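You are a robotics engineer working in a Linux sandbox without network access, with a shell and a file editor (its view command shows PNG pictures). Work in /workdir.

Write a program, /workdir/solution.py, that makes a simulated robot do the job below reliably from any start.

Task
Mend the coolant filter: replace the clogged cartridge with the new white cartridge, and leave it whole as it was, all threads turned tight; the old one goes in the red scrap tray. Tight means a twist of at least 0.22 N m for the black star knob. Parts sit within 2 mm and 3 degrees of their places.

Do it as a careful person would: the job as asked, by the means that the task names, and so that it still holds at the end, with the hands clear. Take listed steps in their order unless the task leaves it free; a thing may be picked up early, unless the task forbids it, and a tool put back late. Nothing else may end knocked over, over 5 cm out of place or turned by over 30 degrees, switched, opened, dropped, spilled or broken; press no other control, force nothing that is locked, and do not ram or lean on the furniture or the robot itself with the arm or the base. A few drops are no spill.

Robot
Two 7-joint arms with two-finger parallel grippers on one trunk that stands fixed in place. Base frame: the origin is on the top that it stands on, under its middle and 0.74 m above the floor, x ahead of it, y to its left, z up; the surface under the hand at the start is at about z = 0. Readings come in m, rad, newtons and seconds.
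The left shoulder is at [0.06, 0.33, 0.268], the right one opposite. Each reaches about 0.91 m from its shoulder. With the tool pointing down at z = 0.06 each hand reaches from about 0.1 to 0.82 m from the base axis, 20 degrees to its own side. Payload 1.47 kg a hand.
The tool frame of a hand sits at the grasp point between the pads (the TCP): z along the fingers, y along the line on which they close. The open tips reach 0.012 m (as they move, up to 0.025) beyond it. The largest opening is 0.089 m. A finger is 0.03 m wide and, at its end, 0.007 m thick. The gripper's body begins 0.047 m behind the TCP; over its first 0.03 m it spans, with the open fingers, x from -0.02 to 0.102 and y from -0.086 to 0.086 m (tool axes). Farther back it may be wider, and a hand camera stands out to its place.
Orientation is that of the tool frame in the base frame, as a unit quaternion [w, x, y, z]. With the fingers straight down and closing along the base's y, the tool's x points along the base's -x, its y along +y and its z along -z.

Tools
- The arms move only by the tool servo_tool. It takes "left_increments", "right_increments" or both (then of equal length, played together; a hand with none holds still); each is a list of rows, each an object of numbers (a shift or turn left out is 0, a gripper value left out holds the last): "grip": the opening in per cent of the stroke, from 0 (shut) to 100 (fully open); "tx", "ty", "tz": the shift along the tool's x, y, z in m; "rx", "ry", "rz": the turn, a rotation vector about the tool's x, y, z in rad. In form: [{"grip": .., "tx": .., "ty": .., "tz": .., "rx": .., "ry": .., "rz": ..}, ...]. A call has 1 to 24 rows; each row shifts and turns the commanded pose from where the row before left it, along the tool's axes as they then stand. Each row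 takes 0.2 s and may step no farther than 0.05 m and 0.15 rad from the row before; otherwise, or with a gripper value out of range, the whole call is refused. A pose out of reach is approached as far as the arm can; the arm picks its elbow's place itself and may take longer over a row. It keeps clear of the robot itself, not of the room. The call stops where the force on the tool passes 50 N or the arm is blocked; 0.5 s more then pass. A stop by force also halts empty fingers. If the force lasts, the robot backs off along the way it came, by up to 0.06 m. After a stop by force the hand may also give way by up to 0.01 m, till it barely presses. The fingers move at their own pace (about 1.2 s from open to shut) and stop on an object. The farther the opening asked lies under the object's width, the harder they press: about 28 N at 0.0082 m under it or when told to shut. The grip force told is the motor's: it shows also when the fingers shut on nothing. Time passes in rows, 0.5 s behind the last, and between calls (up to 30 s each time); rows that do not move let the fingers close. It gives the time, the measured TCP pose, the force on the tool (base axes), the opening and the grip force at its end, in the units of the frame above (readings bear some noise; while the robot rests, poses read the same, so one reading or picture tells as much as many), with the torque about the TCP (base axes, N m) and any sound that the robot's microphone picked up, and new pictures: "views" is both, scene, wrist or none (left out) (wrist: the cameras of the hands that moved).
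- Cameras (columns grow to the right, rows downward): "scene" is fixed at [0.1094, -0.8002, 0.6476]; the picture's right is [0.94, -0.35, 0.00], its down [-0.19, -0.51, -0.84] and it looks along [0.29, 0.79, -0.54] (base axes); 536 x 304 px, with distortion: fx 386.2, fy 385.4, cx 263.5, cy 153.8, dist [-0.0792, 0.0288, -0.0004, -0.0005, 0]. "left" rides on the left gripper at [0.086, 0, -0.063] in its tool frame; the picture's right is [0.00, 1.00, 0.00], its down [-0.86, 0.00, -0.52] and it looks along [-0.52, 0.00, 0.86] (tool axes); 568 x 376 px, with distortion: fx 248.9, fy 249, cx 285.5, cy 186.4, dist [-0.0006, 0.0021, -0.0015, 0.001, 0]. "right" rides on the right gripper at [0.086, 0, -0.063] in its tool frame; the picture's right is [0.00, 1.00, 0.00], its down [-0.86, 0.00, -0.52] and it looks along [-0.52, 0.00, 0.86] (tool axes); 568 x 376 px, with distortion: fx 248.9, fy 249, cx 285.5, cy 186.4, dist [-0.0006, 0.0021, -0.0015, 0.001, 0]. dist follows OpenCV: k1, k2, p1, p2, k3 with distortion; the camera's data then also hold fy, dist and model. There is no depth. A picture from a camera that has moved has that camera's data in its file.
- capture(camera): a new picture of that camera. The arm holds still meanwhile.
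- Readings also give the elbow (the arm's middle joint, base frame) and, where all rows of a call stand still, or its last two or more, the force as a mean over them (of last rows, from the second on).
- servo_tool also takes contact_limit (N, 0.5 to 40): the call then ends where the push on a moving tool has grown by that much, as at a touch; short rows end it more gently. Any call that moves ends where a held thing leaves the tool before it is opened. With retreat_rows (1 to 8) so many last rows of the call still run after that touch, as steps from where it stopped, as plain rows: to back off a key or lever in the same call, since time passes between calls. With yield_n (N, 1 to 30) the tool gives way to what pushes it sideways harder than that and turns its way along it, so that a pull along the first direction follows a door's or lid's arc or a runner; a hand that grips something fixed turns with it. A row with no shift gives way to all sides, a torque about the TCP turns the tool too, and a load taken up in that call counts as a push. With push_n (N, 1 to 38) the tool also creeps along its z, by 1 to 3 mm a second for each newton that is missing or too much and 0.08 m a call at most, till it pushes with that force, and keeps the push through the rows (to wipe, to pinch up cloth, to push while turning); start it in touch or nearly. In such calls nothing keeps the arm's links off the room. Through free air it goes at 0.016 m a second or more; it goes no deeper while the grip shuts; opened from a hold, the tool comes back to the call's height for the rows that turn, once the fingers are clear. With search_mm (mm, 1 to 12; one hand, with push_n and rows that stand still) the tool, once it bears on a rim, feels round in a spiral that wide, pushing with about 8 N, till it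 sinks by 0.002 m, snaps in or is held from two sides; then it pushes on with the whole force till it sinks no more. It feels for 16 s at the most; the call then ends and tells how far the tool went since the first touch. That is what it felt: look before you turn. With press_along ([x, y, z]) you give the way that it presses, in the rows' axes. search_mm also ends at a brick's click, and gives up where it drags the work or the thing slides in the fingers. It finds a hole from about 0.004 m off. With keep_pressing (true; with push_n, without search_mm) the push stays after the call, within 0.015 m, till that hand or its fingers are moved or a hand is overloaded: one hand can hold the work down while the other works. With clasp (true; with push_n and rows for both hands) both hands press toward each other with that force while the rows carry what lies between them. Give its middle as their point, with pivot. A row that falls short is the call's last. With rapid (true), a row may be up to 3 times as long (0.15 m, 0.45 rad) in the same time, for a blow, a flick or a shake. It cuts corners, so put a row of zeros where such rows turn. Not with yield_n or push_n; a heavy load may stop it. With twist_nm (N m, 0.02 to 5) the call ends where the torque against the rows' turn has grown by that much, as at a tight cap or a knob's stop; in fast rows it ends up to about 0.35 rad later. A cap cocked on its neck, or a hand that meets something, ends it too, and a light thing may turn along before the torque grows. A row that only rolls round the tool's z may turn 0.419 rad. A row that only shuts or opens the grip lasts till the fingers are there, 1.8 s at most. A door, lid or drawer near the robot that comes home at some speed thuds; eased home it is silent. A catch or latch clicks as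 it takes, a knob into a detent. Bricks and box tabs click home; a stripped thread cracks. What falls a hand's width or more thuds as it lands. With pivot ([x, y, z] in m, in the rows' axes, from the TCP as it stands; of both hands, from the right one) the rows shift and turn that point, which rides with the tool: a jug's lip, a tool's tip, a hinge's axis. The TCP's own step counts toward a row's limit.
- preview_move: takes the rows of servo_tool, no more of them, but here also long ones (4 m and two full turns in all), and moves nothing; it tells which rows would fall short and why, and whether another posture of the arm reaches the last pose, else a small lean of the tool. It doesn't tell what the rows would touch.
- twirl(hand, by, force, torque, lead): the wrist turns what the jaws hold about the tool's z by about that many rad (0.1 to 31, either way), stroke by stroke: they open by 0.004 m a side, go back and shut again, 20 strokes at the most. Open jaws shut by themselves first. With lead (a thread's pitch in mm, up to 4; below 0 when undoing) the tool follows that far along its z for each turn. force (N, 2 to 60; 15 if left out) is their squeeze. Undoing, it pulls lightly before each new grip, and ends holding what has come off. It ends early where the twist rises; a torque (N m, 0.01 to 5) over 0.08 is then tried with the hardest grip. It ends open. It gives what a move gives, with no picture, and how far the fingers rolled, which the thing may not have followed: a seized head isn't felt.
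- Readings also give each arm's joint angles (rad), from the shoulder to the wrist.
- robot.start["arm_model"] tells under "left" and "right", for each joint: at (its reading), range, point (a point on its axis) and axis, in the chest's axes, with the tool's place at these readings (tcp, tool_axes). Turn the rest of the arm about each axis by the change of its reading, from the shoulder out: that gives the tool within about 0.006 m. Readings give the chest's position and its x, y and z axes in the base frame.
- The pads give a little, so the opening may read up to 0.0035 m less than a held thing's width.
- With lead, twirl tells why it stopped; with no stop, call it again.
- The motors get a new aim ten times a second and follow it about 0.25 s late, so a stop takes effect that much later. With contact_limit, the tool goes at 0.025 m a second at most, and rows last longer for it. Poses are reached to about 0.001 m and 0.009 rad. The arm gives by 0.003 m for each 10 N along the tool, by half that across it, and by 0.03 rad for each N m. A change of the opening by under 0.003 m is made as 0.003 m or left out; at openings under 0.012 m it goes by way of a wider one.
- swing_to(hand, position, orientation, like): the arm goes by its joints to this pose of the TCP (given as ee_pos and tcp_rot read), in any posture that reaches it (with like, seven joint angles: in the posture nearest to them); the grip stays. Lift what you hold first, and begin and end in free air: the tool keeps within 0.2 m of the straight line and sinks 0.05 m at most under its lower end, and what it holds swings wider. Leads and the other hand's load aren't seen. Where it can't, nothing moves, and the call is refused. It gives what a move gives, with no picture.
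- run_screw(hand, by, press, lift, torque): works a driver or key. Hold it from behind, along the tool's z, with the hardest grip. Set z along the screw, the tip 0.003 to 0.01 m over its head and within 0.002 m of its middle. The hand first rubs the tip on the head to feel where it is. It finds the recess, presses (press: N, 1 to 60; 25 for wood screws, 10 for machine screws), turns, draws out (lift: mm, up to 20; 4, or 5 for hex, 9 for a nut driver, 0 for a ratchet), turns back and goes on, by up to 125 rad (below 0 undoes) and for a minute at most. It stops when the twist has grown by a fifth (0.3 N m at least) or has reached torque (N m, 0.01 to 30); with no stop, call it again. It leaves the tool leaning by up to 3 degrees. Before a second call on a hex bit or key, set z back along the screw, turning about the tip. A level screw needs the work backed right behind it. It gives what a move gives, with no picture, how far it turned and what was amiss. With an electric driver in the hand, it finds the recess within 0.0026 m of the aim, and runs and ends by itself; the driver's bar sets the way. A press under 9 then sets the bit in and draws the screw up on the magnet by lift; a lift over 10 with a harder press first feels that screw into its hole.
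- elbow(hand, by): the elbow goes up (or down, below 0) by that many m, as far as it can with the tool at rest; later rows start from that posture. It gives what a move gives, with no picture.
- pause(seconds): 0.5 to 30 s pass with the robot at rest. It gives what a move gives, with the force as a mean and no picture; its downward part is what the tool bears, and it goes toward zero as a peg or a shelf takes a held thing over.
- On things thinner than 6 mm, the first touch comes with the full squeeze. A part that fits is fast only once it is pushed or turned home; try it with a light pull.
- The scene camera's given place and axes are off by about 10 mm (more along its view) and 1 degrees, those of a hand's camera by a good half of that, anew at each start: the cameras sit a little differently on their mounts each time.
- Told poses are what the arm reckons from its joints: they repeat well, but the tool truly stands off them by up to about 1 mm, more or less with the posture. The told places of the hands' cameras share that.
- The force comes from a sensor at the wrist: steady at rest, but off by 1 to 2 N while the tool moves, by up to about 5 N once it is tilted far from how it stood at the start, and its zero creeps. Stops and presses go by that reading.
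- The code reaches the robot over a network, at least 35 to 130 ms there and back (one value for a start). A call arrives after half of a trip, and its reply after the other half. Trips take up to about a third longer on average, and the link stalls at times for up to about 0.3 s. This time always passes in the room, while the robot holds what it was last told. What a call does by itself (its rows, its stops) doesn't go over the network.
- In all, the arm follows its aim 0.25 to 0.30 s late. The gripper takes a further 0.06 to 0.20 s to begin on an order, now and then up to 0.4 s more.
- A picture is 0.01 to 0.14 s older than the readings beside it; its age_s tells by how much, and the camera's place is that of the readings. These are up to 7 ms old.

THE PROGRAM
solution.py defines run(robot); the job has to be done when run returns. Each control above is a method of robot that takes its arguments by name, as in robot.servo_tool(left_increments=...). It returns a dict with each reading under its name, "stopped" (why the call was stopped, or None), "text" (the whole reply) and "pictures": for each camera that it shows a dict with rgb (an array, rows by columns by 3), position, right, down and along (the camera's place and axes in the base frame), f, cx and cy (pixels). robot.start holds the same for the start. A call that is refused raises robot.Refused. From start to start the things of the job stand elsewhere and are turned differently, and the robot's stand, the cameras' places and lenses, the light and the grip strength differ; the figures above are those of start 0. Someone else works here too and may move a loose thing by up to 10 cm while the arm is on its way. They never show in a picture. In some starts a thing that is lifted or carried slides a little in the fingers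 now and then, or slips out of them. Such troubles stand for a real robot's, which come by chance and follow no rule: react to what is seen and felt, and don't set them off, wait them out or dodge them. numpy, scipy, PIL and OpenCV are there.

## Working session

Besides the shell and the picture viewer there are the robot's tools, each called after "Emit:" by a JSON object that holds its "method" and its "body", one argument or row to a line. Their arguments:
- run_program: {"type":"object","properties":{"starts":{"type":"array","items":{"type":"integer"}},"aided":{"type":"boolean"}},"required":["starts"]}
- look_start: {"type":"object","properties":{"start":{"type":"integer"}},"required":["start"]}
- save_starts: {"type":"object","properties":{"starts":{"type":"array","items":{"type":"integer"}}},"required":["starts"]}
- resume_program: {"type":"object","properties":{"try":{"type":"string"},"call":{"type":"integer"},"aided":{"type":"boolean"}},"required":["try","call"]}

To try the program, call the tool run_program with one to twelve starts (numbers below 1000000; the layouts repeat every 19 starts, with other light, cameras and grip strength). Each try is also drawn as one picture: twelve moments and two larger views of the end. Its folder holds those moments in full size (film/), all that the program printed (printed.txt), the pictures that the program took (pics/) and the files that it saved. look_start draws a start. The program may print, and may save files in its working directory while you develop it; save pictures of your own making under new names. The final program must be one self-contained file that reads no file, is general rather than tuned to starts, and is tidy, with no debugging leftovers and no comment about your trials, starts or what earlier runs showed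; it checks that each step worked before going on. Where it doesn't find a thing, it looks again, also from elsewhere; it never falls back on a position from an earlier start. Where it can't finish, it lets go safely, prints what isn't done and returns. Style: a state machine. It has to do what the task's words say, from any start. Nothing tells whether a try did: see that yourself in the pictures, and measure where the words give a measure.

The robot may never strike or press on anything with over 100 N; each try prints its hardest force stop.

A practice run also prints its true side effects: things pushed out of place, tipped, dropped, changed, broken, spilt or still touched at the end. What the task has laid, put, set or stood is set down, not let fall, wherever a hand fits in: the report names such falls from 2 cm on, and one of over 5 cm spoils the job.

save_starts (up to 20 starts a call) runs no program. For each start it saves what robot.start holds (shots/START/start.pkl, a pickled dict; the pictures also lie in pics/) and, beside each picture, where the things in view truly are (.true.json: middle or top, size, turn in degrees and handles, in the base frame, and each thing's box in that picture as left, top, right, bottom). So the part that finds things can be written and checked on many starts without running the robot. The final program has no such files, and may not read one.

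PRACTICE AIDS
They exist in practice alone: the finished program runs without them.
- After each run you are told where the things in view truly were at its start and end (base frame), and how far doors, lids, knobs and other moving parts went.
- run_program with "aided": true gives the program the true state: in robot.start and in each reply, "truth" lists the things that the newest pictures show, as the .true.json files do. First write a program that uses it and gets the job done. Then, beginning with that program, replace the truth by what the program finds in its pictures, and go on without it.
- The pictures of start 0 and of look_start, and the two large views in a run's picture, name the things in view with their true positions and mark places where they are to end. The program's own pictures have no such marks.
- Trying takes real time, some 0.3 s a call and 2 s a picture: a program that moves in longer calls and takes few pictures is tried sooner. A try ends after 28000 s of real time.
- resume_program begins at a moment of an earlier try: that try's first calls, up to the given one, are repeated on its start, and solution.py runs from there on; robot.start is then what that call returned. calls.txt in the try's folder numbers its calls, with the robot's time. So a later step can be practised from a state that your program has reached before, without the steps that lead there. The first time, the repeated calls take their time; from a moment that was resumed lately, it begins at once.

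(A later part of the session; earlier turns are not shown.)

Emit:
{"method": "run_program", "body": {
  "starts": [0,1,5,10],
  "aided": true
}}

```text
start 0: the program ran to its end; ended at 730 s after 271 calls; force stops 0; side effects: none; picture: runs/016_start0/film.png
truly, at the start (base frame, m): white cartridge middle [0.13, -0.182, 0.032], turned -103.0 degrees; blue filter housing middle [0.21, -0.05, 0.087], turned -90.0 degrees; black star knob middle [0.21, -0.05, 0.143], turned -90.0 degrees; scrap top [0.309, 0.129, 0.004], turned -104.0 degrees; red scrap tray middle [0.309, 0.129, 0.018], turned -104.0 degrees; leaflet middle [0.578, -0.14, 0.133], turned -86.0 degrees
truly, at the end (base frame, m): blue filter housing middle [0.211, -0.05, 0.087], turned -90.0 degrees; black star knob middle [0.21, -0.05, 0.142], turned -138.0 degrees; clogged cartridge middle [0.309, 0.131, 0.036], turned -90.0 degrees; scrap top [0.309, 0.129, 0.004], turned -104.0 degrees; red scrap tray middle [0.309, 0.129, 0.018], turned -104.0 degrees
Done: the new cartridge is in, the knob is tight and the clogged cartridge is in the tray.

start 1: the program ran to its end; ended at 737 s after 252 calls; force stops 0; side effects: none; picture: runs/016_start1/film.png
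truly, at the start (base frame, m): white cartridge middle [0.084, 0.04, 0.032], turned -68.0 degrees; blue filter housing middle [0.21, 0.0, 0.087], turned -90.0 degrees; black star knob middle [0.21, 0.0, 0.143], turned -90.0 degrees; scrap top [0.294, 0.18, 0.004], turned -75.0 degrees; leaflet middle [0.514, -0.098, 0.133], turned -95.0 degrees; red scrap tray middle [0.294, 0.18, 0.018], turned -75.0 degrees
truly, at the end (base frame, m): blue filter housing middle [0.21, 0.0, 0.087], turned -91.0 degrees; black star knob middle [0.21, 0.0, 0.142], turned -134.0 degrees; clogged cartridge middle [0.295, 0.176, 0.036], turned -90.0 degrees; scrap top [0.294, 0.18, 0.004], turned -75.0 degrees; red scrap tray middle [0.294, 0.18, 0.018], turned -75.0 degrees; leaflet middle [0.514, -0.098, 0.133], turned -95.0 degrees
Done: the new cartridge is in, the knob is tight and the clogged cartridge is in the tray.

start 5: the program ran to its end; ended at 749 s after 267 calls; force stops 0; side effects: none; picture: runs/016_start5/film.png
truly, at the start (base frame, m): white cartridge middle [0.282, -0.161, 0.032], turned -173.0 degrees; blue filter housing middle [0.21, -0.15, 0.087], turned -90.0 degrees; black star knob middle [0.21, -0.15, 0.143], turned -90.0 degrees; scrap top [0.173, 0.123, 0.004], turned -124.0 degrees; leaflet middle [0.482, -0.186, 0.133], turned -71.0 degrees
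truly, at the end (base frame, m): white cartridge middle [0.211, -0.15, 0.074], turned 24.0 degrees; blue filter housing middle [0.21, -0.15, 0.087], turned -90.0 degrees; black star knob middle [0.21, -0.15, 0.142], turned -130.0 degrees; clogged cartridge middle [0.174, 0.121, 0.036], turned -54.0 degrees; scrap top [0.173, 0.123, 0.004], turned -124.0 degrees; leaflet middle [0.482, -0.186, 0.133], turned -71.0 degrees
Done: the new cartridge is in, the knob is tight and the clogged cartridge is in the tray.

start 10: the program ran to its end; ended at 773 s after 285 calls; force stops 0; side effects: none; picture: runs/016_start10/film.png
truly, at the start (base frame, m): white cartridge middle [0.118, -0.021, 0.032], turned 145.0 degrees; blue filter housing middle [0.16, -0.15, 0.087], turned -90.0 degrees; black star knob middle [0.16, -0.15, 0.143], turned -90.0 degrees; scrap top [0.216, 0.123, 0.004], turned -99.0 degrees; leaflet middle [0.444, -0.067, 0.133], turned -81.0 degrees; red scrap tray middle [0.216, 0.123, 0.018], turned -99.0 degrees
truly, at the end (base frame, m): blue filter housing middle [0.16, -0.15, 0.087], turned -82.0 degrees; black star knob middle [0.16, -0.15, 0.142], turned -121.0 degrees; clogged cartridge middle [0.215, 0.121, 0.036], turned -90.0 degrees; scrap top [0.216, 0.123, 0.004], turned -99.0 degrees; leaflet middle [0.444, -0.067, 0.133], turned -81.0 degrees
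retainer: it slipped out of the fingers
Done: the new cartridge is in, the knob is tight and the clogged cartridge is in the tray.
```

```bash
cd /workdir/runs; cut -c1-175 016_start10/full.txt
```

```text
 prepare     star knob         t     8 cpu  0.0 [ 0.27  -0.1    0.38   0.    -0.002] w 0.0888 j [0.9, -0.5, -0.0, 2.1, -0.0, 1.6, -2.3]
 survey      star knob         t    24 cpu  1.0 [ 0.27  -0.1    0.38  -4.308  0.002] w 0.0888 j [0.6, -0.6, 0.2, 2.1, 0.1, 1.6, 1.9]
 calibrate   star knob         t    52 cpu  0.8 [ 0.16  -0.15   0.189 -0.078 -0.   ] w 0.0888 j [1.2, -1.0, -0.1, 2.9, -0.1, 1.3, -1.9]
    ranked [('1.90', [0.118, -0.022, 0.032], 0), ('0.71', [-0.158, 0.028, 0.032], 0), ('0.70', [-0.175, 0.046, 0.032], 0)]
    rod [ 0.16 -0.15  0.  ] [-0.0, 0.0] mount [ 0.0015 -0.0019 -0.0079  0.     -0.0031  0.0026] tray [0.215 0.12  0.   ] [0.216, 0.123, 0.018] new bench [ 0.118 -0.022  0.032]
 take_stock  star knob         t    52 cpu  2.6 [ 0.16  -0.15   0.189 -0.078 -0.   ] w 0.0888 j [1.2, -1.0, -0.1, 2.9, -0.1, 1.3, -1.9]
      hover [ 0.16  -0.15   0.162  0.     0.   ] room 71
    on_rod #12 [ 0.16  -0.15   0.143] tilt 0.0 err [0.0, 0.1, -0.5] true tilt 0 over seat 0.1
 locate      star knob         t    58 cpu  0.1 [ 0.16  -0.15   0.212 -0.001 -0.   ] w 0.0599 j [1.2, -1.0, -0.1, 2.8, -0.1, 1.3, -2.0]
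      hover [ 0.16  -0.15   0.162 -0.006  0.   ] room 71
 grasp       star knob         t    64 cpu  0.0 [ 0.16  -0.15   0.162 -0.006 -0.   ] w 0.0347 j [1.2, -1.0, -0.1, 3.0, -0.1, 1.2, -2.0]
      twirl [ 0.1598 -0.1493  0.1631] -14.312 None
      twirl [ 0.1602 -0.1498  0.166 ] -12.566 None
      twirl [ 0.1605 -0.15    0.1726] -12.566 it has come off its thread and is still held
 unscrew     star knob         t   252 cpu  0.1 [ 0.16  -0.15   0.173  1.749  0.   ] w 0.0347 j [2.1, -1.5, -0.8, 2.9, -0.8, 1.7, -3.0]
 lift        star knob         t   253 cpu  0.0 [ 0.16  -0.15   0.188  1.749  0.001] w 0.0347 j [2.1, -1.4, -0.8, 2.8, -0.7, 1.7, -3.0]
      hover [ 0.34  -0.4    0.03  -1.257 -0.   ] room 35
    spot #13 [ 0.34  -0.4    0.011] tilt 0.0 err [0.2, 0.5, -0.6] true tilt 0 share 0.80
 set_down    star knob         t   275 cpu  0.6 [ 0.34  -0.401  0.079 -1.262 -0.004] w 0.0596 j [0.2, -0.4, -0.5, 2.9, -0.3, 0.6, -1.9]
      hover [ 0.16 -0.15  0.12  0.    0.  ] room 61
    on_rod #14 [ 0.16  -0.15   0.087] tilt 0.0 err [0.1, -0.0, -0.2] true tilt 0 over seat 0.6
 locate      housing           t   284 cpu  0.1 [ 0.16  -0.15   0.17   0.001  0.001] w 0.0815 j [0.9, -1.0, 0.2, 2.9, 0.2, 1.2, -2.2]
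      hover [ 0.16  -0.15   0.121  0.     0.   ] room 61
 grasp       housing           t   290 cpu  0.0 [ 0.16  -0.15   0.121 -0.001 -0.001] w 0.056 j [0.9, -0.9, 0.2, 3.1, 0.2, 1.0, -2.2]
 lift        housing           t   292 cpu  0.0 [ 0.16  -0.15   0.236 -0.002 -0.002] w 0.056 j [0.9, -1.0, 0.1, 2.8, 0.1, 1.4, -2.2]
      hover [ 0.26  -0.52   0.078 -1.885 -0.   ] room 66
    spot #15 [ 0.26  -0.52   0.044] tilt 0.0 err [-0.2, -0.3, -0.8] true tilt 0 share 0.97
 set_down    housing           t   308 cpu  0.3 [ 0.26  -0.52   0.132 -1.882 -0.   ] w 0.0823 j [-0.5, -0.6, -0.3, 2.8, -0.2, 0.9, -1.9]
      hover [ 0.16  -0.15   0.137  0.     0.   ] room 69
    on_rod #16 [ 0.16  -0.15   0.112] tilt 0.0 err [-0.1, 0.2, -0.1] true tilt 0 over seat 0.2
 locate      retainer          t   316 cpu  0.1 [ 0.16  -0.15   0.187 -0.     0.   ] w 0.0484 j [0.7, -1.1, 0.3, 2.9, 0.3, 1.3, -2.4]
      hover [ 0.16  -0.15   0.138  0.     0.   ] room 70
 grasp       retainer          t   322 cpu  0.0 [ 0.16  -0.15   0.138 -0.001  0.   ] w 0.0221 j [0.7, -1.0, 0.4, 3.0, 0.4, 1.1, -2.4]
 lift        retainer          t   323 cpu  0.0 [ 0.16  -0.15   0.195 -0.002  0.001] w 0.0221 j [0.7, -1.1, 0.3, 2.9, 0.3, 1.3, -2.4]
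 set_down    retainer          t   332 cpu  0.2 [ 0.4   -0.52   0.088 -1.571 -0.001] w 0.0 j [-0.1, -0.0, -0.4, 2.5, -0.0, 0.6, -2.1]
retainer: it slipped out of the fingers
 recover     retainer          t   340 cpu  0.0 [ 0.4   -0.52   0.25  -1.571 -0.002] w 0.0 j [-0.1, -0.3, -0.3, 2.3, -0.1, 1.2, -2.0]
 locate      retainer          t   340 cpu  0.0 [ 0.4   -0.52   0.25  -1.571 -0.002] w 0.0 j [-0.1, -0.3, -0.3, 2.3, -0.1, 1.2, -2.0]
    ranked [('1.96', [0.408, -0.518, 0.011], 0), ('0.63', [0.488, -0.652, 0.014], 121), ('0.62', [0.491, -0.646, 0.014], 121)]
 search      retainer          t   357 cpu  1.0 [ 0.4   -0.52   0.24  -5.754  0.349] w 0.0888 j [-1.4, -0.2, 1.0, 2.1, -0.1, 1.3, 2.2]
      hover [ 0.408 -0.518  0.036 -5.969  0.   ] room 23
    spot #20 [ 0.407 -0.518  0.011] tilt 0.0 err [-0.7, 0.8, -0.3] true tilt 0 share 0.96
 locate      retainer          t   364 cpu  0.2 [ 0.407 -0.518  0.086 -5.969  0.001] w 0.0476 j [-1.1, -0.0, 0.6, 2.5, 0.0, 0.7, 2.3]
      hover [ 0.407 -0.518  0.036 -5.969  0.   ] room 22
 grasp       retainer          t   370 cpu  0.1 [ 0.407 -0.518  0.037 -5.969  0.   ] w 0.0221 j [-1.1, 0.2, 0.5, 2.5, -0.2, 0.5, 2.5]
 lift        retainer          t   372 cpu  0.0 [ 0.407 -0.518  0.087 -5.97   0.   ] w 0.0221 j [-1.1, -0.0, 0.6, 2.5, 0.0, 0.6, 2.3]
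      hover [ 0.4   -0.519  0.037 -1.571 -0.   ] room 40
    spot #22 [ 0.4   -0.521  0.011] tilt 0.0 err [0.4, 0.3, -0.3] true tilt 0 share 0.98
 set_down    retainer          t   393 cpu  0.5 [ 0.4   -0.52   0.087 -1.571  0.002] w 0.0479 j [-0.5, -0.0, -0.1, 2.5, 0.0, 0.6, -2.1]
      hover [ 0.16  -0.15   0.108  0.     0.   ] room 44
    on_rod #23 [ 0.16  -0.15   0.074] tilt 0.0 err [-0.0, -0.2, -0.3] true tilt 0 over seat -0.3
 locate      clogged cartridge t   405 cpu  0.1 [ 0.16  -0.15   0.157  0.     0.001] w 0.0669 j [0.9, -1.0, 0.2, 3.0, 0.1, 1.2, -2.2]
      hover [ 0.16  -0.15   0.108  0.     0.   ] room 44
 grasp       clogged cartridge t   411 cpu  0.0 [ 0.16  -0.15   0.108  0.     0.001] w 0.042 j [0.9, -0.9, 0.2, 3.1, 0.2, 0.9, -2.2]
 lift        clogged cartridge t   413 cpu  0.0 [ 0.16  -0.15   0.224  0.     0.001] w 0.042 j [0.9, -1.0, 0.1, 2.8, 0.1, 1.4, -2.2]
      hover [ 0.215  0.12   0.07   0.    -0.   ] room 37
    tray #24 [0.215 0.125 0.   ] [0.216, 0.123, 0.018]
    spot #25 [0.215 0.121 0.036] tilt 0.0 err [-0.3, -0.4, -0.0] true tilt 0 share 0.78
    tray #26 [0.215 0.125 0.   ] [0.216, 0.123, 0.018]
 discard     clogged cartridge t   430 cpu  0.6 [ 0.215  0.12   0.22   0.    -0.002] w 0.0672 j [0.9, 0.0, 0.4, 2.0, -0.0, 1.1, -1.9]
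      hover [ 0.118 -0.022  0.066 -3.142  0.   ] room 23
    spot #27 [ 0.118 -0.021  0.032] tilt 0.0 err [0.5, -0.3, -0.0] true tilt 0 share 0.85
 locate      new cartridge     t   440 cpu  0.5 [ 0.118 -0.022  0.116 -3.142 -0.001] w 0.0672 j [0.9, -0.4, 0.5, 2.7, 0.3, 0.8, 1.2]
      hover [ 0.118 -0.021  0.066 -3.142  0.   ] room 23
 grasp       new cartridge     t   447 cpu  0.1 [ 0.118 -0.021  0.066 -3.142  0.001] w 0.042 j [0.9, -0.2, 0.5, 2.8, 0.2, 0.6, 1.2]
 lift        new cartridge     t   449 cpu  0.0 [ 0.118 -0.022  0.117 -3.141  0.003] w 0.042 j [0.9, -0.4, 0.5, 2.7, 0.3, 0.8, 1.2]
      hover [ 0.16  -0.15   0.241  0.     0.   ] room 18
      gap 132.5 foot off [0.3, 0.4]
    regauge #29 True slide [0.1, 0.1, -0.2] [ 0.16  -0.15   0.207] tilt 0.5 err [-0.0, 0.4, -0.5] true tilt 0 over seat 132.5
      gap 0.0 foot off [0.4, 0.2]
      gap 0.0 foot off [0.4, 0.2]
      gap 0.0 foot off [0.4, 0.2]
      gap 0.0 foot off [0.4, 0.2]
 insert      new cartridge     t   467 cpu  0.2 [ 0.16  -0.15   0.109  0.     0.   ] w 0.042 j [1.5, -1.0, -0.6, 3.1, -0.6, 1.1, -1.7]
    on_rod #30 [ 0.16  -0.15   0.074] tilt 0.0 err [-0.1, 0.3, -0.2] true tilt 0 over seat -0.2
 check_seat  new cartridge     t   470 cpu  0.1 [ 0.16  -0.15   0.159  0.     0.   ] w 0.0669 j [1.6, -1.1, -0.5, 3.0, -0.4, 1.3, -1.7]
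      hover [ 0.4   -0.521  0.036 -1.571  0.   ] room 40
    spot #31 [ 0.4   -0.521  0.011] tilt 0.0 err [0.2, 0.4, -0.3] true tilt 0 share 0.97
 locate      retainer          t   483 cpu  0.3 [ 0.4   -0.521  0.086 -1.569 -0.   ] w 0.0479 j [-0.1, -0.0, -0.4, 2.5, -0.0, 0.6, -2.1]
      hover [ 0.4   -0.521  0.036 -1.571  0.   ] room 40
 grasp       retainer          t   490 cpu  0.1 [ 0.4   -0.521  0.036 -1.572  0.   ] w 0.0221 j [-0.1, 0.1, -0.4, 2.5, 0.1, 0.5, -2.2]
 lift        retainer          t   491 cpu  0.0 [ 0.4   -0.521  0.086 -1.572  0.   ] w 0.0221 j [-0.1, -0.0, -0.4, 2.5, -0.0, 0.6, -2.1]
      hover [ 0.161 -0.15   0.21   0.     0.   ] room 18
      gap 72.3 foot off [-0.3, -0.3]
    regauge #33 True slide [-0.1, 0.2, 0.3] [ 0.16  -0.15   0.184] tilt 0.2 err [-0.3, 0.7, 0.0] true tilt 0 over seat 72.3
      gap -0.5 foot off [-0.3, -0.6]
      gap -0.5 foot off [-0.3, -0.6]
      gap -0.5 foot off [-0.3, -0.6]
      gap -0.5 foot off [-0.3, -0.6]
 insert      retainer          t   505 cpu  0.2 [ 0.16  -0.151  0.137  0.002 -0.002] w 0.0221 j [0.8, -1.0, 0.3, 3.0, 0.3, 1.1, -2.3]
    on_rod #34 [ 0.16  -0.15   0.111] tilt 0.0 err [-0.1, -0.4, -0.7] true tilt 0 over seat -0.4
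 check_seat  retainer          t   509 cpu  0.1 [ 0.16  -0.151  0.187  0.002 -0.002] w 0.0479 j [0.7, -1.0, 0.3, 2.9, 0.3, 1.3, -2.3]
      hover [ 0.26  -0.52   0.078 -1.885  0.   ] room 66
    spot #35 [ 0.26  -0.52   0.044] tilt 0.0 err [0.1, -0.3, -0.8] true tilt 0 share 0.96
 locate      housing           t   517 cpu  0.3 [ 0.26  -0.52   0.128 -1.886  0.   ] w 0.082 j [-0.5, -0.6, -0.3, 2.8, -0.2, 0.9, -1.8]
      hover [ 0.26  -0.52   0.078 -1.885  0.   ] room 66
 grasp       housing           t   524 cpu  0.1 [ 0.26  -0.52   0.078 -1.883 -0.001] w 0.0557 j [-0.4, -0.4, -0.4, 2.9, -0.2, 0.6, -1.8]
 lift        housing           t   525 cpu  0.0 [ 0.26  -0.52   0.128 -1.883 -0.001] w 0.0557 j [-0.4, -0.6, -0.3, 2.8, -0.2, 0.9, -1.8]
      hover [ 0.16  -0.15   0.251 -0.     0.   ] room 18
      gap 131.1 foot off [0.4, -0.8]
    regauge #37 True slide [0.1, 0.2, 0.1] [ 0.161 -0.151  0.217] tilt 0.3 err [0.7, 0.2, -0.7] true tilt 0 over seat 131.1
      gap 0.3 foot off [-0.2, -0.1]
      gap 0.3 foot off [-0.2, -0.1]
      gap 0.3 foot off [-0.2, -0.1]
      gap 0.3 foot off [-0.2, -0.1]
 insert      housing           t   540 cpu  0.1 [ 0.16  -0.15   0.12   0.     0.004] w 0.0552 j [0.7, -1.0, 0.4, 3.0, 0.4, 1.1, -2.4]
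    on_rod #38 [ 0.16  -0.15   0.086] tilt 0.0 err [0.0, 0.4, -1.0] true tilt 0 over seat -0.2
 check_seat  housing           t   544 cpu  0.0 [ 0.16  -0.15   0.17  -0.     0.002] w 0.082 j [0.7, -1.1, 0.4, 2.9, 0.3, 1.2, -2.4]
      hover [ 0.34  -0.4    0.031 -1.28   0.   ] room 35
    spot #39 [ 0.34  -0.4    0.011] tilt 0.0 err [0.1, 0.6, -0.6] true tilt 0 share 0.80
 locate      star knob         t   553 cpu  0.4 [ 0.34  -0.4    0.081 -1.279  0.   ] w 0.0599 j [-0.1, -0.3, -0.2, 2.9, -0.1, 0.6, -2.0]
      hover [ 0.34  -0.4    0.031 -1.285  0.   ] room 35
 grasp       star knob         t   559 cpu  0.1 [ 0.34  -0.4    0.031 -1.285  0.001] w 0.0347 j [-0.1, -0.1, -0.2, 2.9, -0.1, 0.4, -2.1]
 lift        star knob         t   560 cpu  0.0 [ 0.34  -0.4    0.081 -1.286  0.001] w 0.0347 j [-0.1, -0.4, -0.2, 2.9, -0.1, 0.6, -2.0]
      hover [ 0.159 -0.15   0.205 -0.006  0.   ] room 18
      gap 43.1 foot off [0.2, -0.7]
    regauge #41 True slide [-0.0, 0.1, -0.1] [ 0.16  -0.151  0.186] tilt 0.8 err [0.0, -0.6, -0.4] true tilt 0 over seat 43.1
      gap 7.7 foot off [-0.0, 0.2]
      gap 7.8 foot off [0.0, 0.2]
    regauge #42 True slide [0.0, 0.1, -0.2] [ 0.16 -0.15  0.15] tilt 0.7 err [-0.1, 0.2, 0.3] true tilt 0 over seat 7.8
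      gap 7.8 foot off [0.0, 0.2]
 insert      star knob         t   574 cpu  0.2 [ 0.159 -0.15   0.169 -0.012 -0.004] w 0.0347 j [0.7, -1.0, 0.3, 2.9, 0.3, 1.2, -2.3]
      twirl [ 0.1601 -0.15    0.1652] 20.071 None
      twirl [ 0.16   -0.1502  0.1615] 16.057 None
      twirl [ 0.1602 -0.15    0.161 ] 1.868 the twist at the wrist rose to the torque asked for
 tighten     star knob         t   733 cpu  0.1 [ 0.16  -0.15   0.211 -2.871 -0.005] w 0.0596 j [0.7, -1.1, 0.3, 2.8, 0.3, 1.4, 0.5]
      hover [ 0.16  -0.15   0.162  0.     0.   ] room 71
    on_rod #43 [ 0.16  -0.15   0.142] tilt 0.0 err [-0.0, -0.0, 0.4] true tilt 0 over seat -0.1
      hover [ 0.16  -0.15   0.162  0.154  0.   ] room 71
      torque [0.23, 0.01, 0.07]
      torque [-0.35, -0.06, 0.21]
      torque [-0.23, 0.0, 0.2]
      torque [-0.3, 0.15, -0.16]
      torque [-0.54, -0.07, -0.04]
      torque [-0.3, -0.06, 0.15]
      torque [-0.05, 0.07, -0.38]
      torque [-0.71, -0.02, -0.03]
      torque [-0.02, 0.22, -0.06]
      torque [-0.2, -0.12, 0.34]
      torque [-0.64, 0.44, 0.22]
      torque [0.44, -0.29, 0.27]
      torque [-0.35, 0.14, 0.42]
 check_knob  star knob         t   771 cpu  0.2 [ 0.16  -0.15   0.212 -0.295 -0.002] w 0.0596 j [1.4, -1.0, -0.2, 2.8, -0.2, 1.4, -1.5]
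Done: the new cartridge is in, the knob is tight and the clogged cartridge is in the tray.
 finish                        t   773 cpu  0.0 [ 0.16  -0.15   0.38  -0.297 -0.002] w 0.0596 j [1.4, -0.9, -0.2, 2.3, -0.1, 1.8, -1.6]
```

View /workdir/runs/016_start10/film.png

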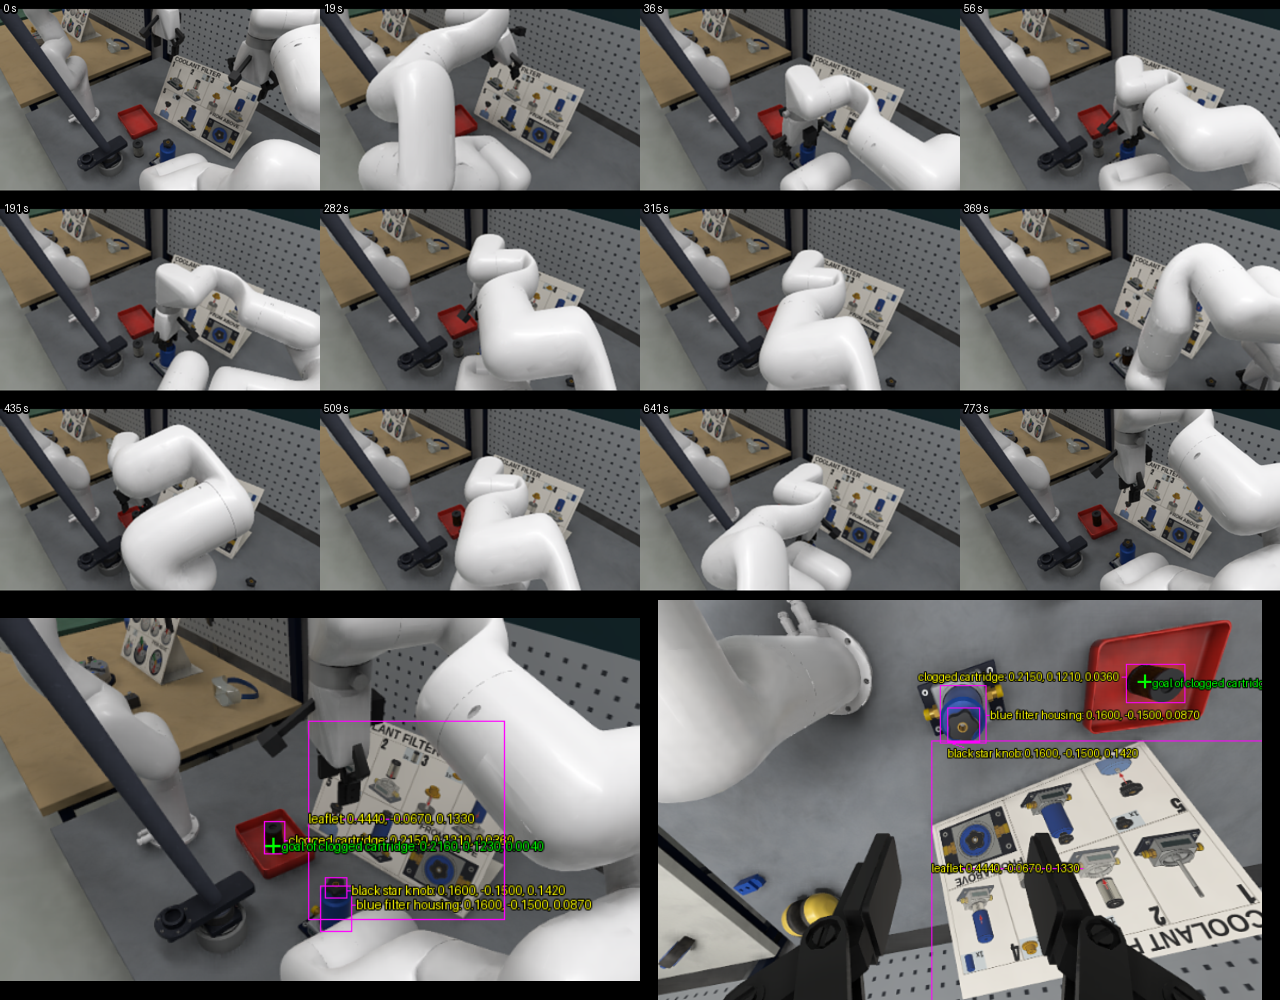

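```bash
cd /workdir/runs; for s in 0 1 5; do echo == $s; grep -v "hover\|gap\|^ [a-z]" 016_start$s/full.txt | cut -c1-170; done; grep -h "no reach" 016_*/full.txt | head; cat 016_start10/printed.txt
```

```text
== 0
    ranked [('1.89', [0.129, -0.182, 0.032], 0), ('0.80', [0.464, -0.097, 0.032], 0), ('0.74', [0.239, -0.1, 0.032], 0)]
    rod [ 0.2102 -0.05    0.    ] [0.2, -0.0] mount [ 0.0034 -0.0036 -0.0058 -0.0052 -0.0081  0.0037] tray [0.31 0.13 0.  ] [0.309, 0.129, 0.018] new bench [ 0.129 -0.182
    on_rod #12 [ 0.21  -0.05   0.143] tilt 0.0 err [0.2, 0.1, -0.1] true tilt 0 over seat 0.5
      twirl [ 0.2102 -0.0502  0.1648] -14.137 None
      twirl [ 0.2104 -0.0498  0.1669] -12.566 None
      twirl [ 0.2101 -0.0501  0.1747] -12.566 it has come off its thread and is still held
    spot #13 [ 0.34  -0.179  0.011] tilt 0.0 err [0.2, -0.1, -0.6] true tilt 0 share 0.78
    on_rod #14 [ 0.21  -0.05   0.086] tilt 0.0 err [0.3, 0.0, -0.9] true tilt 0 over seat -0.1
    spot #15 [ 0.34  -0.32   0.044] tilt 0.0 err [0.2, -1.0, -0.8] true tilt 0 share 0.97
    on_rod #16 [ 0.21  -0.05   0.112] tilt 0.0 err [0.1, 0.1, -0.4] true tilt 0 over seat -0.1
    spot #17 [ 0.3   -0.46   0.011] tilt 0.0 err [-0.5, -0.4, -0.3] true tilt 0 share 0.96
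    on_rod #18 [ 0.21  -0.05   0.074] tilt 0.0 err [0.2, 0.2, -0.5] true tilt 0 over seat -0.5
    tray #19 [0.31 0.13 0.  ] [0.309, 0.129, 0.018]
    spot #20 [0.31  0.131 0.036] tilt 0.0 err [0.6, 0.1, -0.0] true tilt 0 share 0.78
    tray #21 [0.31 0.13 0.  ] [0.309, 0.129, 0.018]
    spot #22 [ 0.129 -0.182  0.032] tilt 0.0 err [-0.7, -0.1, -0.0] true tilt 0 share 0.90
      no reach [ 0.13 -0.18  0.07 -0.    0.  ] right hand would fall short: row 2 (row 2: the arm would meet the robot's body; short by 0.05 m and 0.0 rad; another postur
      no reach [ 0.13 -0.18  0.07 -0.63  0.  ] right hand would fall short: row 9 (row 9: the arm would meet the robot's body; short by 0.05 m and 0.0 rad; another postur
    spot #24 [ 0.42  -0.501  0.032] tilt 0.0 err [-0.2, 0.1, -0.0] true tilt 0 share 0.93
    spot #25 [ 0.42  -0.501  0.032] tilt 0.0 err [-0.4, 0.3, -0.0] true tilt 0 share 0.94
    regauge #27 True slide [-0.3, -0.0, 0.1] [ 0.21  -0.05   0.206] tilt 0.3 err [-0.1, -0.4, 0.1] true tilt 0 over seat 132.1
    on_rod #28 [ 0.21  -0.05   0.074] tilt 0.0 err [0.3, 0.3, 0.0] true tilt 0 over seat 0.0
    spot #29 [ 0.3   -0.461  0.011] tilt 0.0 err [-0.3, -0.7, -0.3] true tilt 0 share 0.94
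    regauge #31 True slide [-0.2, -0.1, 0.3] [ 0.211 -0.05   0.185] tilt 0.1 err [-0.7, 0.2, 0.0] true tilt 0 over seat 73.3
    regauge #32 True slide [-0.1, 0.0, 0.2] [ 0.21  -0.051  0.111] tilt 1.0 err [-0.1, 0.3, -0.7] true tilt 0 over seat -0.4
    on_rod #33 [ 0.21  -0.05   0.111] tilt 0.0 err [0.1, 0.6, -0.8] true tilt 0 over seat -0.5
    spot #34 [ 0.341 -0.32   0.044] tilt 0.0 err [0.5, -1.0, -0.8] true tilt 0 share 0.97
    regauge #36 True slide [0.2, -0.1, 0.0] [ 0.211 -0.05   0.218] tilt 0.3 err [0.1, 0.1, 0.3] true tilt 0 over seat 132.1
    on_rod #37 [ 0.21  -0.05   0.087] tilt 0.0 err [-0.7, -0.1, -0.4] true tilt 0 over seat 0.4
    spot #38 [ 0.34  -0.179  0.011] tilt 0.0 err [0.3, 0.1, -0.6] true tilt 0 share 0.78
    regauge #40 True slide [-0.2, 0.1, -0.1] [ 0.21  -0.05   0.186] tilt 0.6 err [0.2, -0.1, -0.2] true tilt 1 over seat 43.3
    regauge #41 True slide [-0.2, 0.0, 0.1] [ 0.21 -0.05  0.15] tilt 0.9 err [0.2, 0.2, 0.3] true tilt 1 over seat 7.8
      twirl [ 0.2105 -0.0497  0.1643] 21.118 None
      twirl [ 0.2101 -0.0499  0.1601] 15.882 None
      twirl [ 0.2099 -0.0497  0.1598] 1.484 the twist at the wrist rose to the torque asked for
    on_rod #42 [ 0.21  -0.05   0.143] tilt 0.0 err [0.2, -0.0, 0.6] true tilt 0 over seat 0.2
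      torque [-0.29, 0.07, 0.16]
      torque [0.42, -0.07, 0.1]
      torque [0.22, -0.07, 0.27]
      torque [0.16, 0.07, 0.04]
      torque [0.34, -0.04, 0.13]
      torque [0.28, 0.01, 0.03]
      torque [-0.27, 0.06, -0.1]
      torque [0.59, -0.07, -0.01]
      torque [-0.43, 0.18, 0.07]
      torque [0.37, 0.0, 0.27]
      torque [0.37, -0.35, 0.44]
      torque [-0.35, 0.36, 0.2]
      torque [0.34, -0.36, 0.54]
Done: the new cartridge is in, the knob is tight and the clogged cartridge is in the tray.
== 1
    ranked [('1.72', [0.083, 0.041, 0.032], 0), ('0.69', [0.202, 0.041, 0.032], 0), ('0.69', [0.207, -0.044, 0.032], 0)]
    rod [ 0.2099 -0.0002  0.    ] [-0.1, -0.2] mount [ 0.0018 -0.0043  0.001  -0.0001  0.0073  0.0014] tray [0.295 0.175 0.   ] [0.294, 0.18, 0.018] new bench [0.083 0.04
    on_rod #12 [ 0.21  -0.     0.142] tilt 0.0 err [-0.1, -0.2, -0.7] true tilt 0 over seat -0.1
      twirl [ 0.2102 -0.0002  0.1653] -13.439 None
      twirl [ 0.21   -0.0005  0.1679] -12.392 None
      twirl [ 0.2104 -0.0003  0.1751] -12.566 it has come off its thread and is still held
    spot #13 [ 0.3   -0.16   0.011] tilt 0.0 err [0.3, -0.5, -0.6] true tilt 0 share 0.81
    on_rod #14 [ 0.21  -0.     0.086] tilt 0.0 err [-0.0, -0.3, -1.0] true tilt 0 over seat -0.2
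    spot #15 [ 0.341 -0.4    0.044] tilt 0.0 err [-0.4, -0.4, -0.8] true tilt 0 share 0.94
    on_rod #16 [ 0.21  -0.     0.112] tilt 0.0 err [-0.2, -0.3, -0.2] true tilt 0 over seat 0.1
    spot #17 [ 0.26  -0.521  0.011] tilt 0.0 err [-0.5, -0.7, -0.3] true tilt 0 share 0.95
    on_rod #18 [ 0.21  -0.     0.074] tilt 0.0 err [-0.0, -0.4, -0.4] true tilt 0 over seat -0.4
    tray #19 [0.295 0.18  0.   ] [0.294, 0.18, 0.018]
    spot #20 [0.295 0.175 0.036] tilt 0.0 err [0.0, -0.6, 0.0] true tilt 0 share 0.67
    tray #21 [0.295 0.18  0.   ] [0.294, 0.18, 0.018]
    spot #22 [0.084 0.04  0.032] tilt 0.0 err [0.4, 0.2, -0.0] true tilt 0 share 0.90
    regauge #24 True slide [-0.8, 0.1, 0.2] [ 0.21  -0.     0.205] tilt 0.3 err [0.5, -0.1, -0.6] true tilt 0 over seat 131.4
    on_rod #25 [0.21  0.    0.073] tilt 0.0 err [-0.2, 0.1, -0.9] true tilt 0 over seat -0.9
    spot #26 [ 0.261 -0.52   0.011] tilt 0.0 err [-0.3, -0.1, -0.3] true tilt 0 share 0.91
    regauge #28 True slide [-0.2, 0.1, 0.5] [0.211 0.    0.183] tilt 0.4 err [-0.4, 0.2, -0.7] true tilt 0 over seat 71.6
    on_rod #29 [0.21  0.    0.112] tilt 0.0 err [-0.2, 0.1, -0.1] true tilt 0 over seat 0.2
    spot #30 [ 0.341 -0.401  0.044] tilt 0.0 err [-0.3, -0.6, -0.8] true tilt 0 share 0.94
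    regauge #32 True slide [-0.1, 0.0, 0.3] [ 0.21  -0.001  0.219] tilt 0.4 err [0.3, 0.2, -1.3] true tilt 1 over seat 132.5
    on_rod #33 [ 0.21  -0.     0.086] tilt 0.0 err [0.0, -0.1, -0.9] true tilt 0 over seat -0.1
    spot #34 [ 0.3   -0.16   0.011] tilt 0.0 err [0.1, -0.6, -0.6] true tilt 0 share 0.76
    regauge #36 True slide [-0.3, 0.0, -0.1] [ 0.21  -0.     0.185] tilt 1.3 err [0.1, -0.0, 0.1] true tilt 1 over seat 42.6
    regauge #37 True slide [-0.1, 0.0, -0.7] [0.21 0.   0.15] tilt 1.0 err [0.0, 0.2, 0.2] true tilt 0 over seat 7.8
      twirl [ 0.2101 -0.0008  0.1655] 21.118 None
      twirl [ 0.2105 -0.0001  0.1612] 15.882 None
      twirl [ 0.2102 -0.0005  0.1611] 1.484 the twist at the wrist rose to the torque asked for
    on_rod #38 [0.21  0.    0.142] tilt 0.0 err [-0.1, 0.0, 0.5] true tilt 0 over seat 0.0
      torque [0.03, 0.0, 0.27]
      torque [0.03, 0.01, 0.21]
      torque [0.08, -0.02, 0.2]
      torque [0.11, -0.03, 0.2]
      torque [0.13, 0.07, 0.05]
      torque [0.19, 0.04, -0.01]
      torque [0.19, 0.06, 0.07]
      torque [-0.17, 0.1, 0.08]
      torque [0.4, -0.01, 0.05]
      torque [0.17, -0.06, 0.36]
      torque [0.1, 0.16, 0.35]
Done: the new cartridge is in, the knob is tight and the clogged cartridge is in the tray.
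== 5
    ranked [('0.83', [0.213, -0.1, 0.032], 0), ('0.74', [0.373, -0.168, 0.032], 0), ('0.74', [0.363, -0.166, 0.032], 0)]
    rod [ 0.2101 -0.15    0.    ] [0.1, 0.0] mount [-0.0008  0.0007 -0.0073 -0.0012 -0.0007 -0.0043] tray [0.175 0.12  0.   ] [0.173, 0.123, 0.018] new bench [ 0.213 -0.1
    on_rod #12 [ 0.21  -0.15   0.142] tilt 0.0 err [0.2, 0.3, -0.5] true tilt 0 over seat 0.0
      twirl [ 0.2101 -0.1496  0.1647] -14.137 None
      twirl [ 0.2104 -0.1496  0.167 ] -12.566 None
      twirl [ 0.2099 -0.1499  0.1745] -12.566 it has come off its thread and is still held
    spot #13 [ 0.32  -0.401  0.011] tilt 0.0 err [-0.6, -0.7, -0.6] true tilt 0 share 0.79
    on_rod #14 [ 0.21  -0.15   0.086] tilt 0.0 err [0.2, 0.1, -0.6] true tilt 0 over seat 0.2
    spot #15 [ 0.26  -0.52   0.044] tilt 0.0 err [0.2, -0.5, -0.8] true tilt 0 share 0.96
    on_rod #16 [ 0.21  -0.15   0.112] tilt 0.0 err [-0.0, -0.0, -0.3] true tilt 0 over seat 0.0
    spot #17 [ 0.4   -0.52   0.011] tilt 0.0 err [-0.2, -0.2, -0.3] true tilt 0 share 0.98
    on_rod #18 [ 0.21  -0.15   0.074] tilt 0.0 err [0.2, 0.3, 0.1] true tilt 0 over seat 0.1
    tray #19 [0.175 0.125 0.   ] [0.173, 0.123, 0.018]
    spot #20 [0.174 0.121 0.036] tilt 0.0 err [0.2, -0.3, -0.0] true tilt 0 share 0.75
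    tray #21 [0.175 0.125 0.   ] [0.173, 0.123, 0.018]
    spot #22 [ 0.282 -0.161  0.032] tilt 0.0 err [-0.2, 0.4, 0.0] true tilt 0 share 0.90
    spot #23 [ 0.282 -0.161  0.032] tilt 0.0 err [-0.2, 0.3, 0.0] true tilt 0 share 0.82
    regauge #25 True slide [0.1, -0.1, -0.3] [ 0.21  -0.149  0.206] tilt 0.5 err [0.1, -0.4, 0.4] true tilt 0 over seat 132.4
    on_rod #26 [ 0.21  -0.15   0.074] tilt 0.0 err [0.2, 0.4, -0.1] true tilt 0 over seat -0.1
    spot #27 [ 0.4   -0.52   0.011] tilt 0.0 err [0.0, -0.2, -0.3] true tilt 0 share 0.98
    regauge #29 True slide [0.0, 0.1, 0.2] [ 0.211 -0.15   0.185] tilt 0.1 err [-0.0, 0.5, -0.5] true tilt 0 over seat 72.8
    regauge #30 True slide [0.0, -0.1, 0.3] [ 0.211 -0.15   0.111] tilt 0.7 err [-0.3, 0.4, -0.7] true tilt 0 over seat -0.4
    on_rod #31 [ 0.21  -0.15   0.113] tilt 0.0 err [-0.7, 0.5, 0.8] true tilt 0 over seat 1.1
    spot #32 [ 0.26  -0.52   0.044] tilt 0.0 err [0.2, -0.3, -0.8] true tilt 0 share 0.97
    regauge #34 True slide [0.7, 0.0, -0.2] [ 0.209 -0.151  0.218] tilt 0.3 err [0.2, -0.0, -0.7] true tilt 0 over seat 132.1
    on_rod #35 [ 0.21  -0.15   0.086] tilt 0.0 err [0.2, 0.2, -0.6] true tilt 0 over seat 0.2
    spot #36 [ 0.321 -0.401  0.011] tilt 0.0 err [-0.5, -0.6, -0.6] true tilt 0 share 0.80
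    regauge #38 True slide [0.0, 0.1, -0.1] [ 0.211 -0.15   0.185] tilt 0.7 err [-0.3, 0.1, 0.3] true tilt 0 over seat 42.8
    regauge #39 True slide [-0.1, -0.0, -0.3] [ 0.21 -0.15  0.15] tilt 1.3 err [-0.3, -0.0, 0.1] true tilt 0 over seat 7.7
      twirl [ 0.2097 -0.1498  0.1652] 20.42 None
      twirl [ 0.2099 -0.1498  0.1628] 16.93 None
      twirl [ 0.2102 -0.1498  0.1629] 0.698 the twist at the wrist rose to the torque asked for
    on_rod #40 [ 0.21  -0.15   0.142] tilt 0.0 err [0.1, -0.0, 0.2] true tilt 0 over seat -0.2
      torque [-0.11, 0.11, -0.08]
      torque [0.34, -0.13, 0.09]
      torque [0.21, -0.21, 0.09]
      torque [0.46, -0.11, -0.12]
      torque [-0.35, -0.13, 0.12]
      torque [-0.46, -0.02, -0.11]
      torque [0.35, -0.12, -0.08]
      torque [0.11, 0.07, -0.27]
      torque [0.48, 0.0, -0.25]
      torque [0.51, -0.18, -0.08]
      torque [-0.49, 0.16, 0.14]
      torque [-0.06, -0.31, 0.37]
      torque [-0.37, -0.02, 0.36]
Done: the new cartridge is in, the knob is tight and the clogged cartridge is in the tray.
      no reach [ 0.13 -0.18  0.07 -0.    0.  ] right hand would fall short: row 2 (row 2: the arm would meet the robot's body; short by 0.05 m and 0.0 rad; another posture of the arm reaches the last pose)
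      no reach [ 0.13 -0.18  0.07 -0.63  0.  ] right hand would fall short: row 9 (row 9: the arm would meet the robot's body; short by 0.05 m and 0.0 rad; another posture of the arm reaches the last pose)
retainer: it slipped out of the fingers
Done: the new cartridge is in, the knob is tight and the clogged cartridge is in the tray.
```

```bash
cd /workdir/runs; for d in 002_start2 003_start2 004_start2 005_start2 006_start2; do echo == $d; grep -n -i -A2 "twirl\|twist" $d/printed.txt | cut -c1-250 | head -60; done | tail -120
```

```text
== 002_start2
19:9 twirl  t 31.0 p [ 0.2617 -0.0501  0.1554] yaw 31.3 z [0. 0.] F [-0.1, 0.2, 0.5] T [-0.04, -0.01, 0.0] w 0.0705 0.0 j7 -2.255 stop it turns too hard, or the strokes slip, at about 0.87 N m
20-      fingers rolled: -0.541 | strokes: 2 | stopped: it turns too hard, or the strokes slip, at about 0.87 N m
21-t: 31.0
== 003_start2
13:7 twirl  t 77.8 p [ 0.2602 -0.0507  0.165 ] yaw 80.2 z [-0.002  -0.0069] F [0.2, -0.1, 0.2] T [0.02, 0.03, 0.0] w 0.0515 0.0 j7 -3.068 stop None
14-      fingers rolled: -13.963 | strokes: 5
15-[{'name': 'black star knob', 'centre': [0.26, -0.05, 0.145], 'size': [0.035, 0.033, 0.023], 'yaw': -10.0, 'tilt': 0, 'foot_top_z': [0.134, 0.157]}]
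16:8 twirl  t 141.5 p [ 0.26   -0.0499  0.1675] yaw 80.2 z [ 0.0138 -0.004 ] F [0.5, -0.4, 0.3] T [0.08, 0.07, -0.01] w 0.0515 0.1 j7 -3.063 stop None
17-      fingers rolled: -12.566 | strokes: 5
18-[{'name': 'black star knob', 'centre': [0.26, -0.05, 0.148], 'size': [0.035, 0.033, 0.023], 'yaw': -10.0, 'tilt': 0, 'foot_top_z': [0.136, 0.159]}]
19:9 twirl  t 202.6 p [ 0.2605 -0.0505  0.1747] yaw 80.3 z [0.0002 0.0028] F [0.2, -0.2, 0.1] T [0.04, 0.03, -0.01] w 0.0348 27.9 j7 -3.005 stop it has come off its thread and is still held
20-      fingers rolled: -12.566 | strokes: 5 | stopped: it has come off its thread and is still held
21-[{'name': 'black star knob', 'centre': [0.26, -0.05, 0.155], 'size': [0.035, 0.033, 0.023], 'yaw': -8.0, 'tilt': 1, 'foot_top_z': [0.143, 0.167]}]
== 004_start2
== 005_start2
== 006_start2
55:36 twirl  t 429.8 p [ 0.2603 -0.0503  0.1655] yaw 80.2 z [0.0025 0.0126] F [0.4, -0.2, 0.7] T [0.04, 0.06, -0.01] w 0.0515 0.1 j7 2.416 stop False
56-      fingers rolled: 20.595 | strokes: 7
57-       black star knob [0.26, -0.05, 0.146] 171.0 0 [0.134, 0.157]
58:37 twirl  t 495.6 p [ 0.2604 -0.05    0.162 ] yaw 29.9 z [0.0057 0.0098] F [0.7, -0.3, 0.4] T [0.05, 0.1, -0.01] w 0.0515 0.1 j7 3.056 stop False
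59-      fingers rolled: 16.581 | strokes: 6
60-       black star knob [0.26, -0.05, 0.143] -59.0 0 [0.131, 0.154]
61:38 twirl  t 519.7 p [ 0.2601 -0.0502  0.1623] yaw -143.6 z [0.0083 0.0069] F [0.4, -0.6, 0.6] T [0.1, 0.05, -0.01] w 0.0512 0.0 j7 0.152 stop True
62:      fingers rolled: 0.698 | strokes: 2 | stopped: the twist at the wrist rose to the torque asked for
63-       black star knob [0.26, -0.05, 0.142] -110.0 0 [0.131, 0.154]
```

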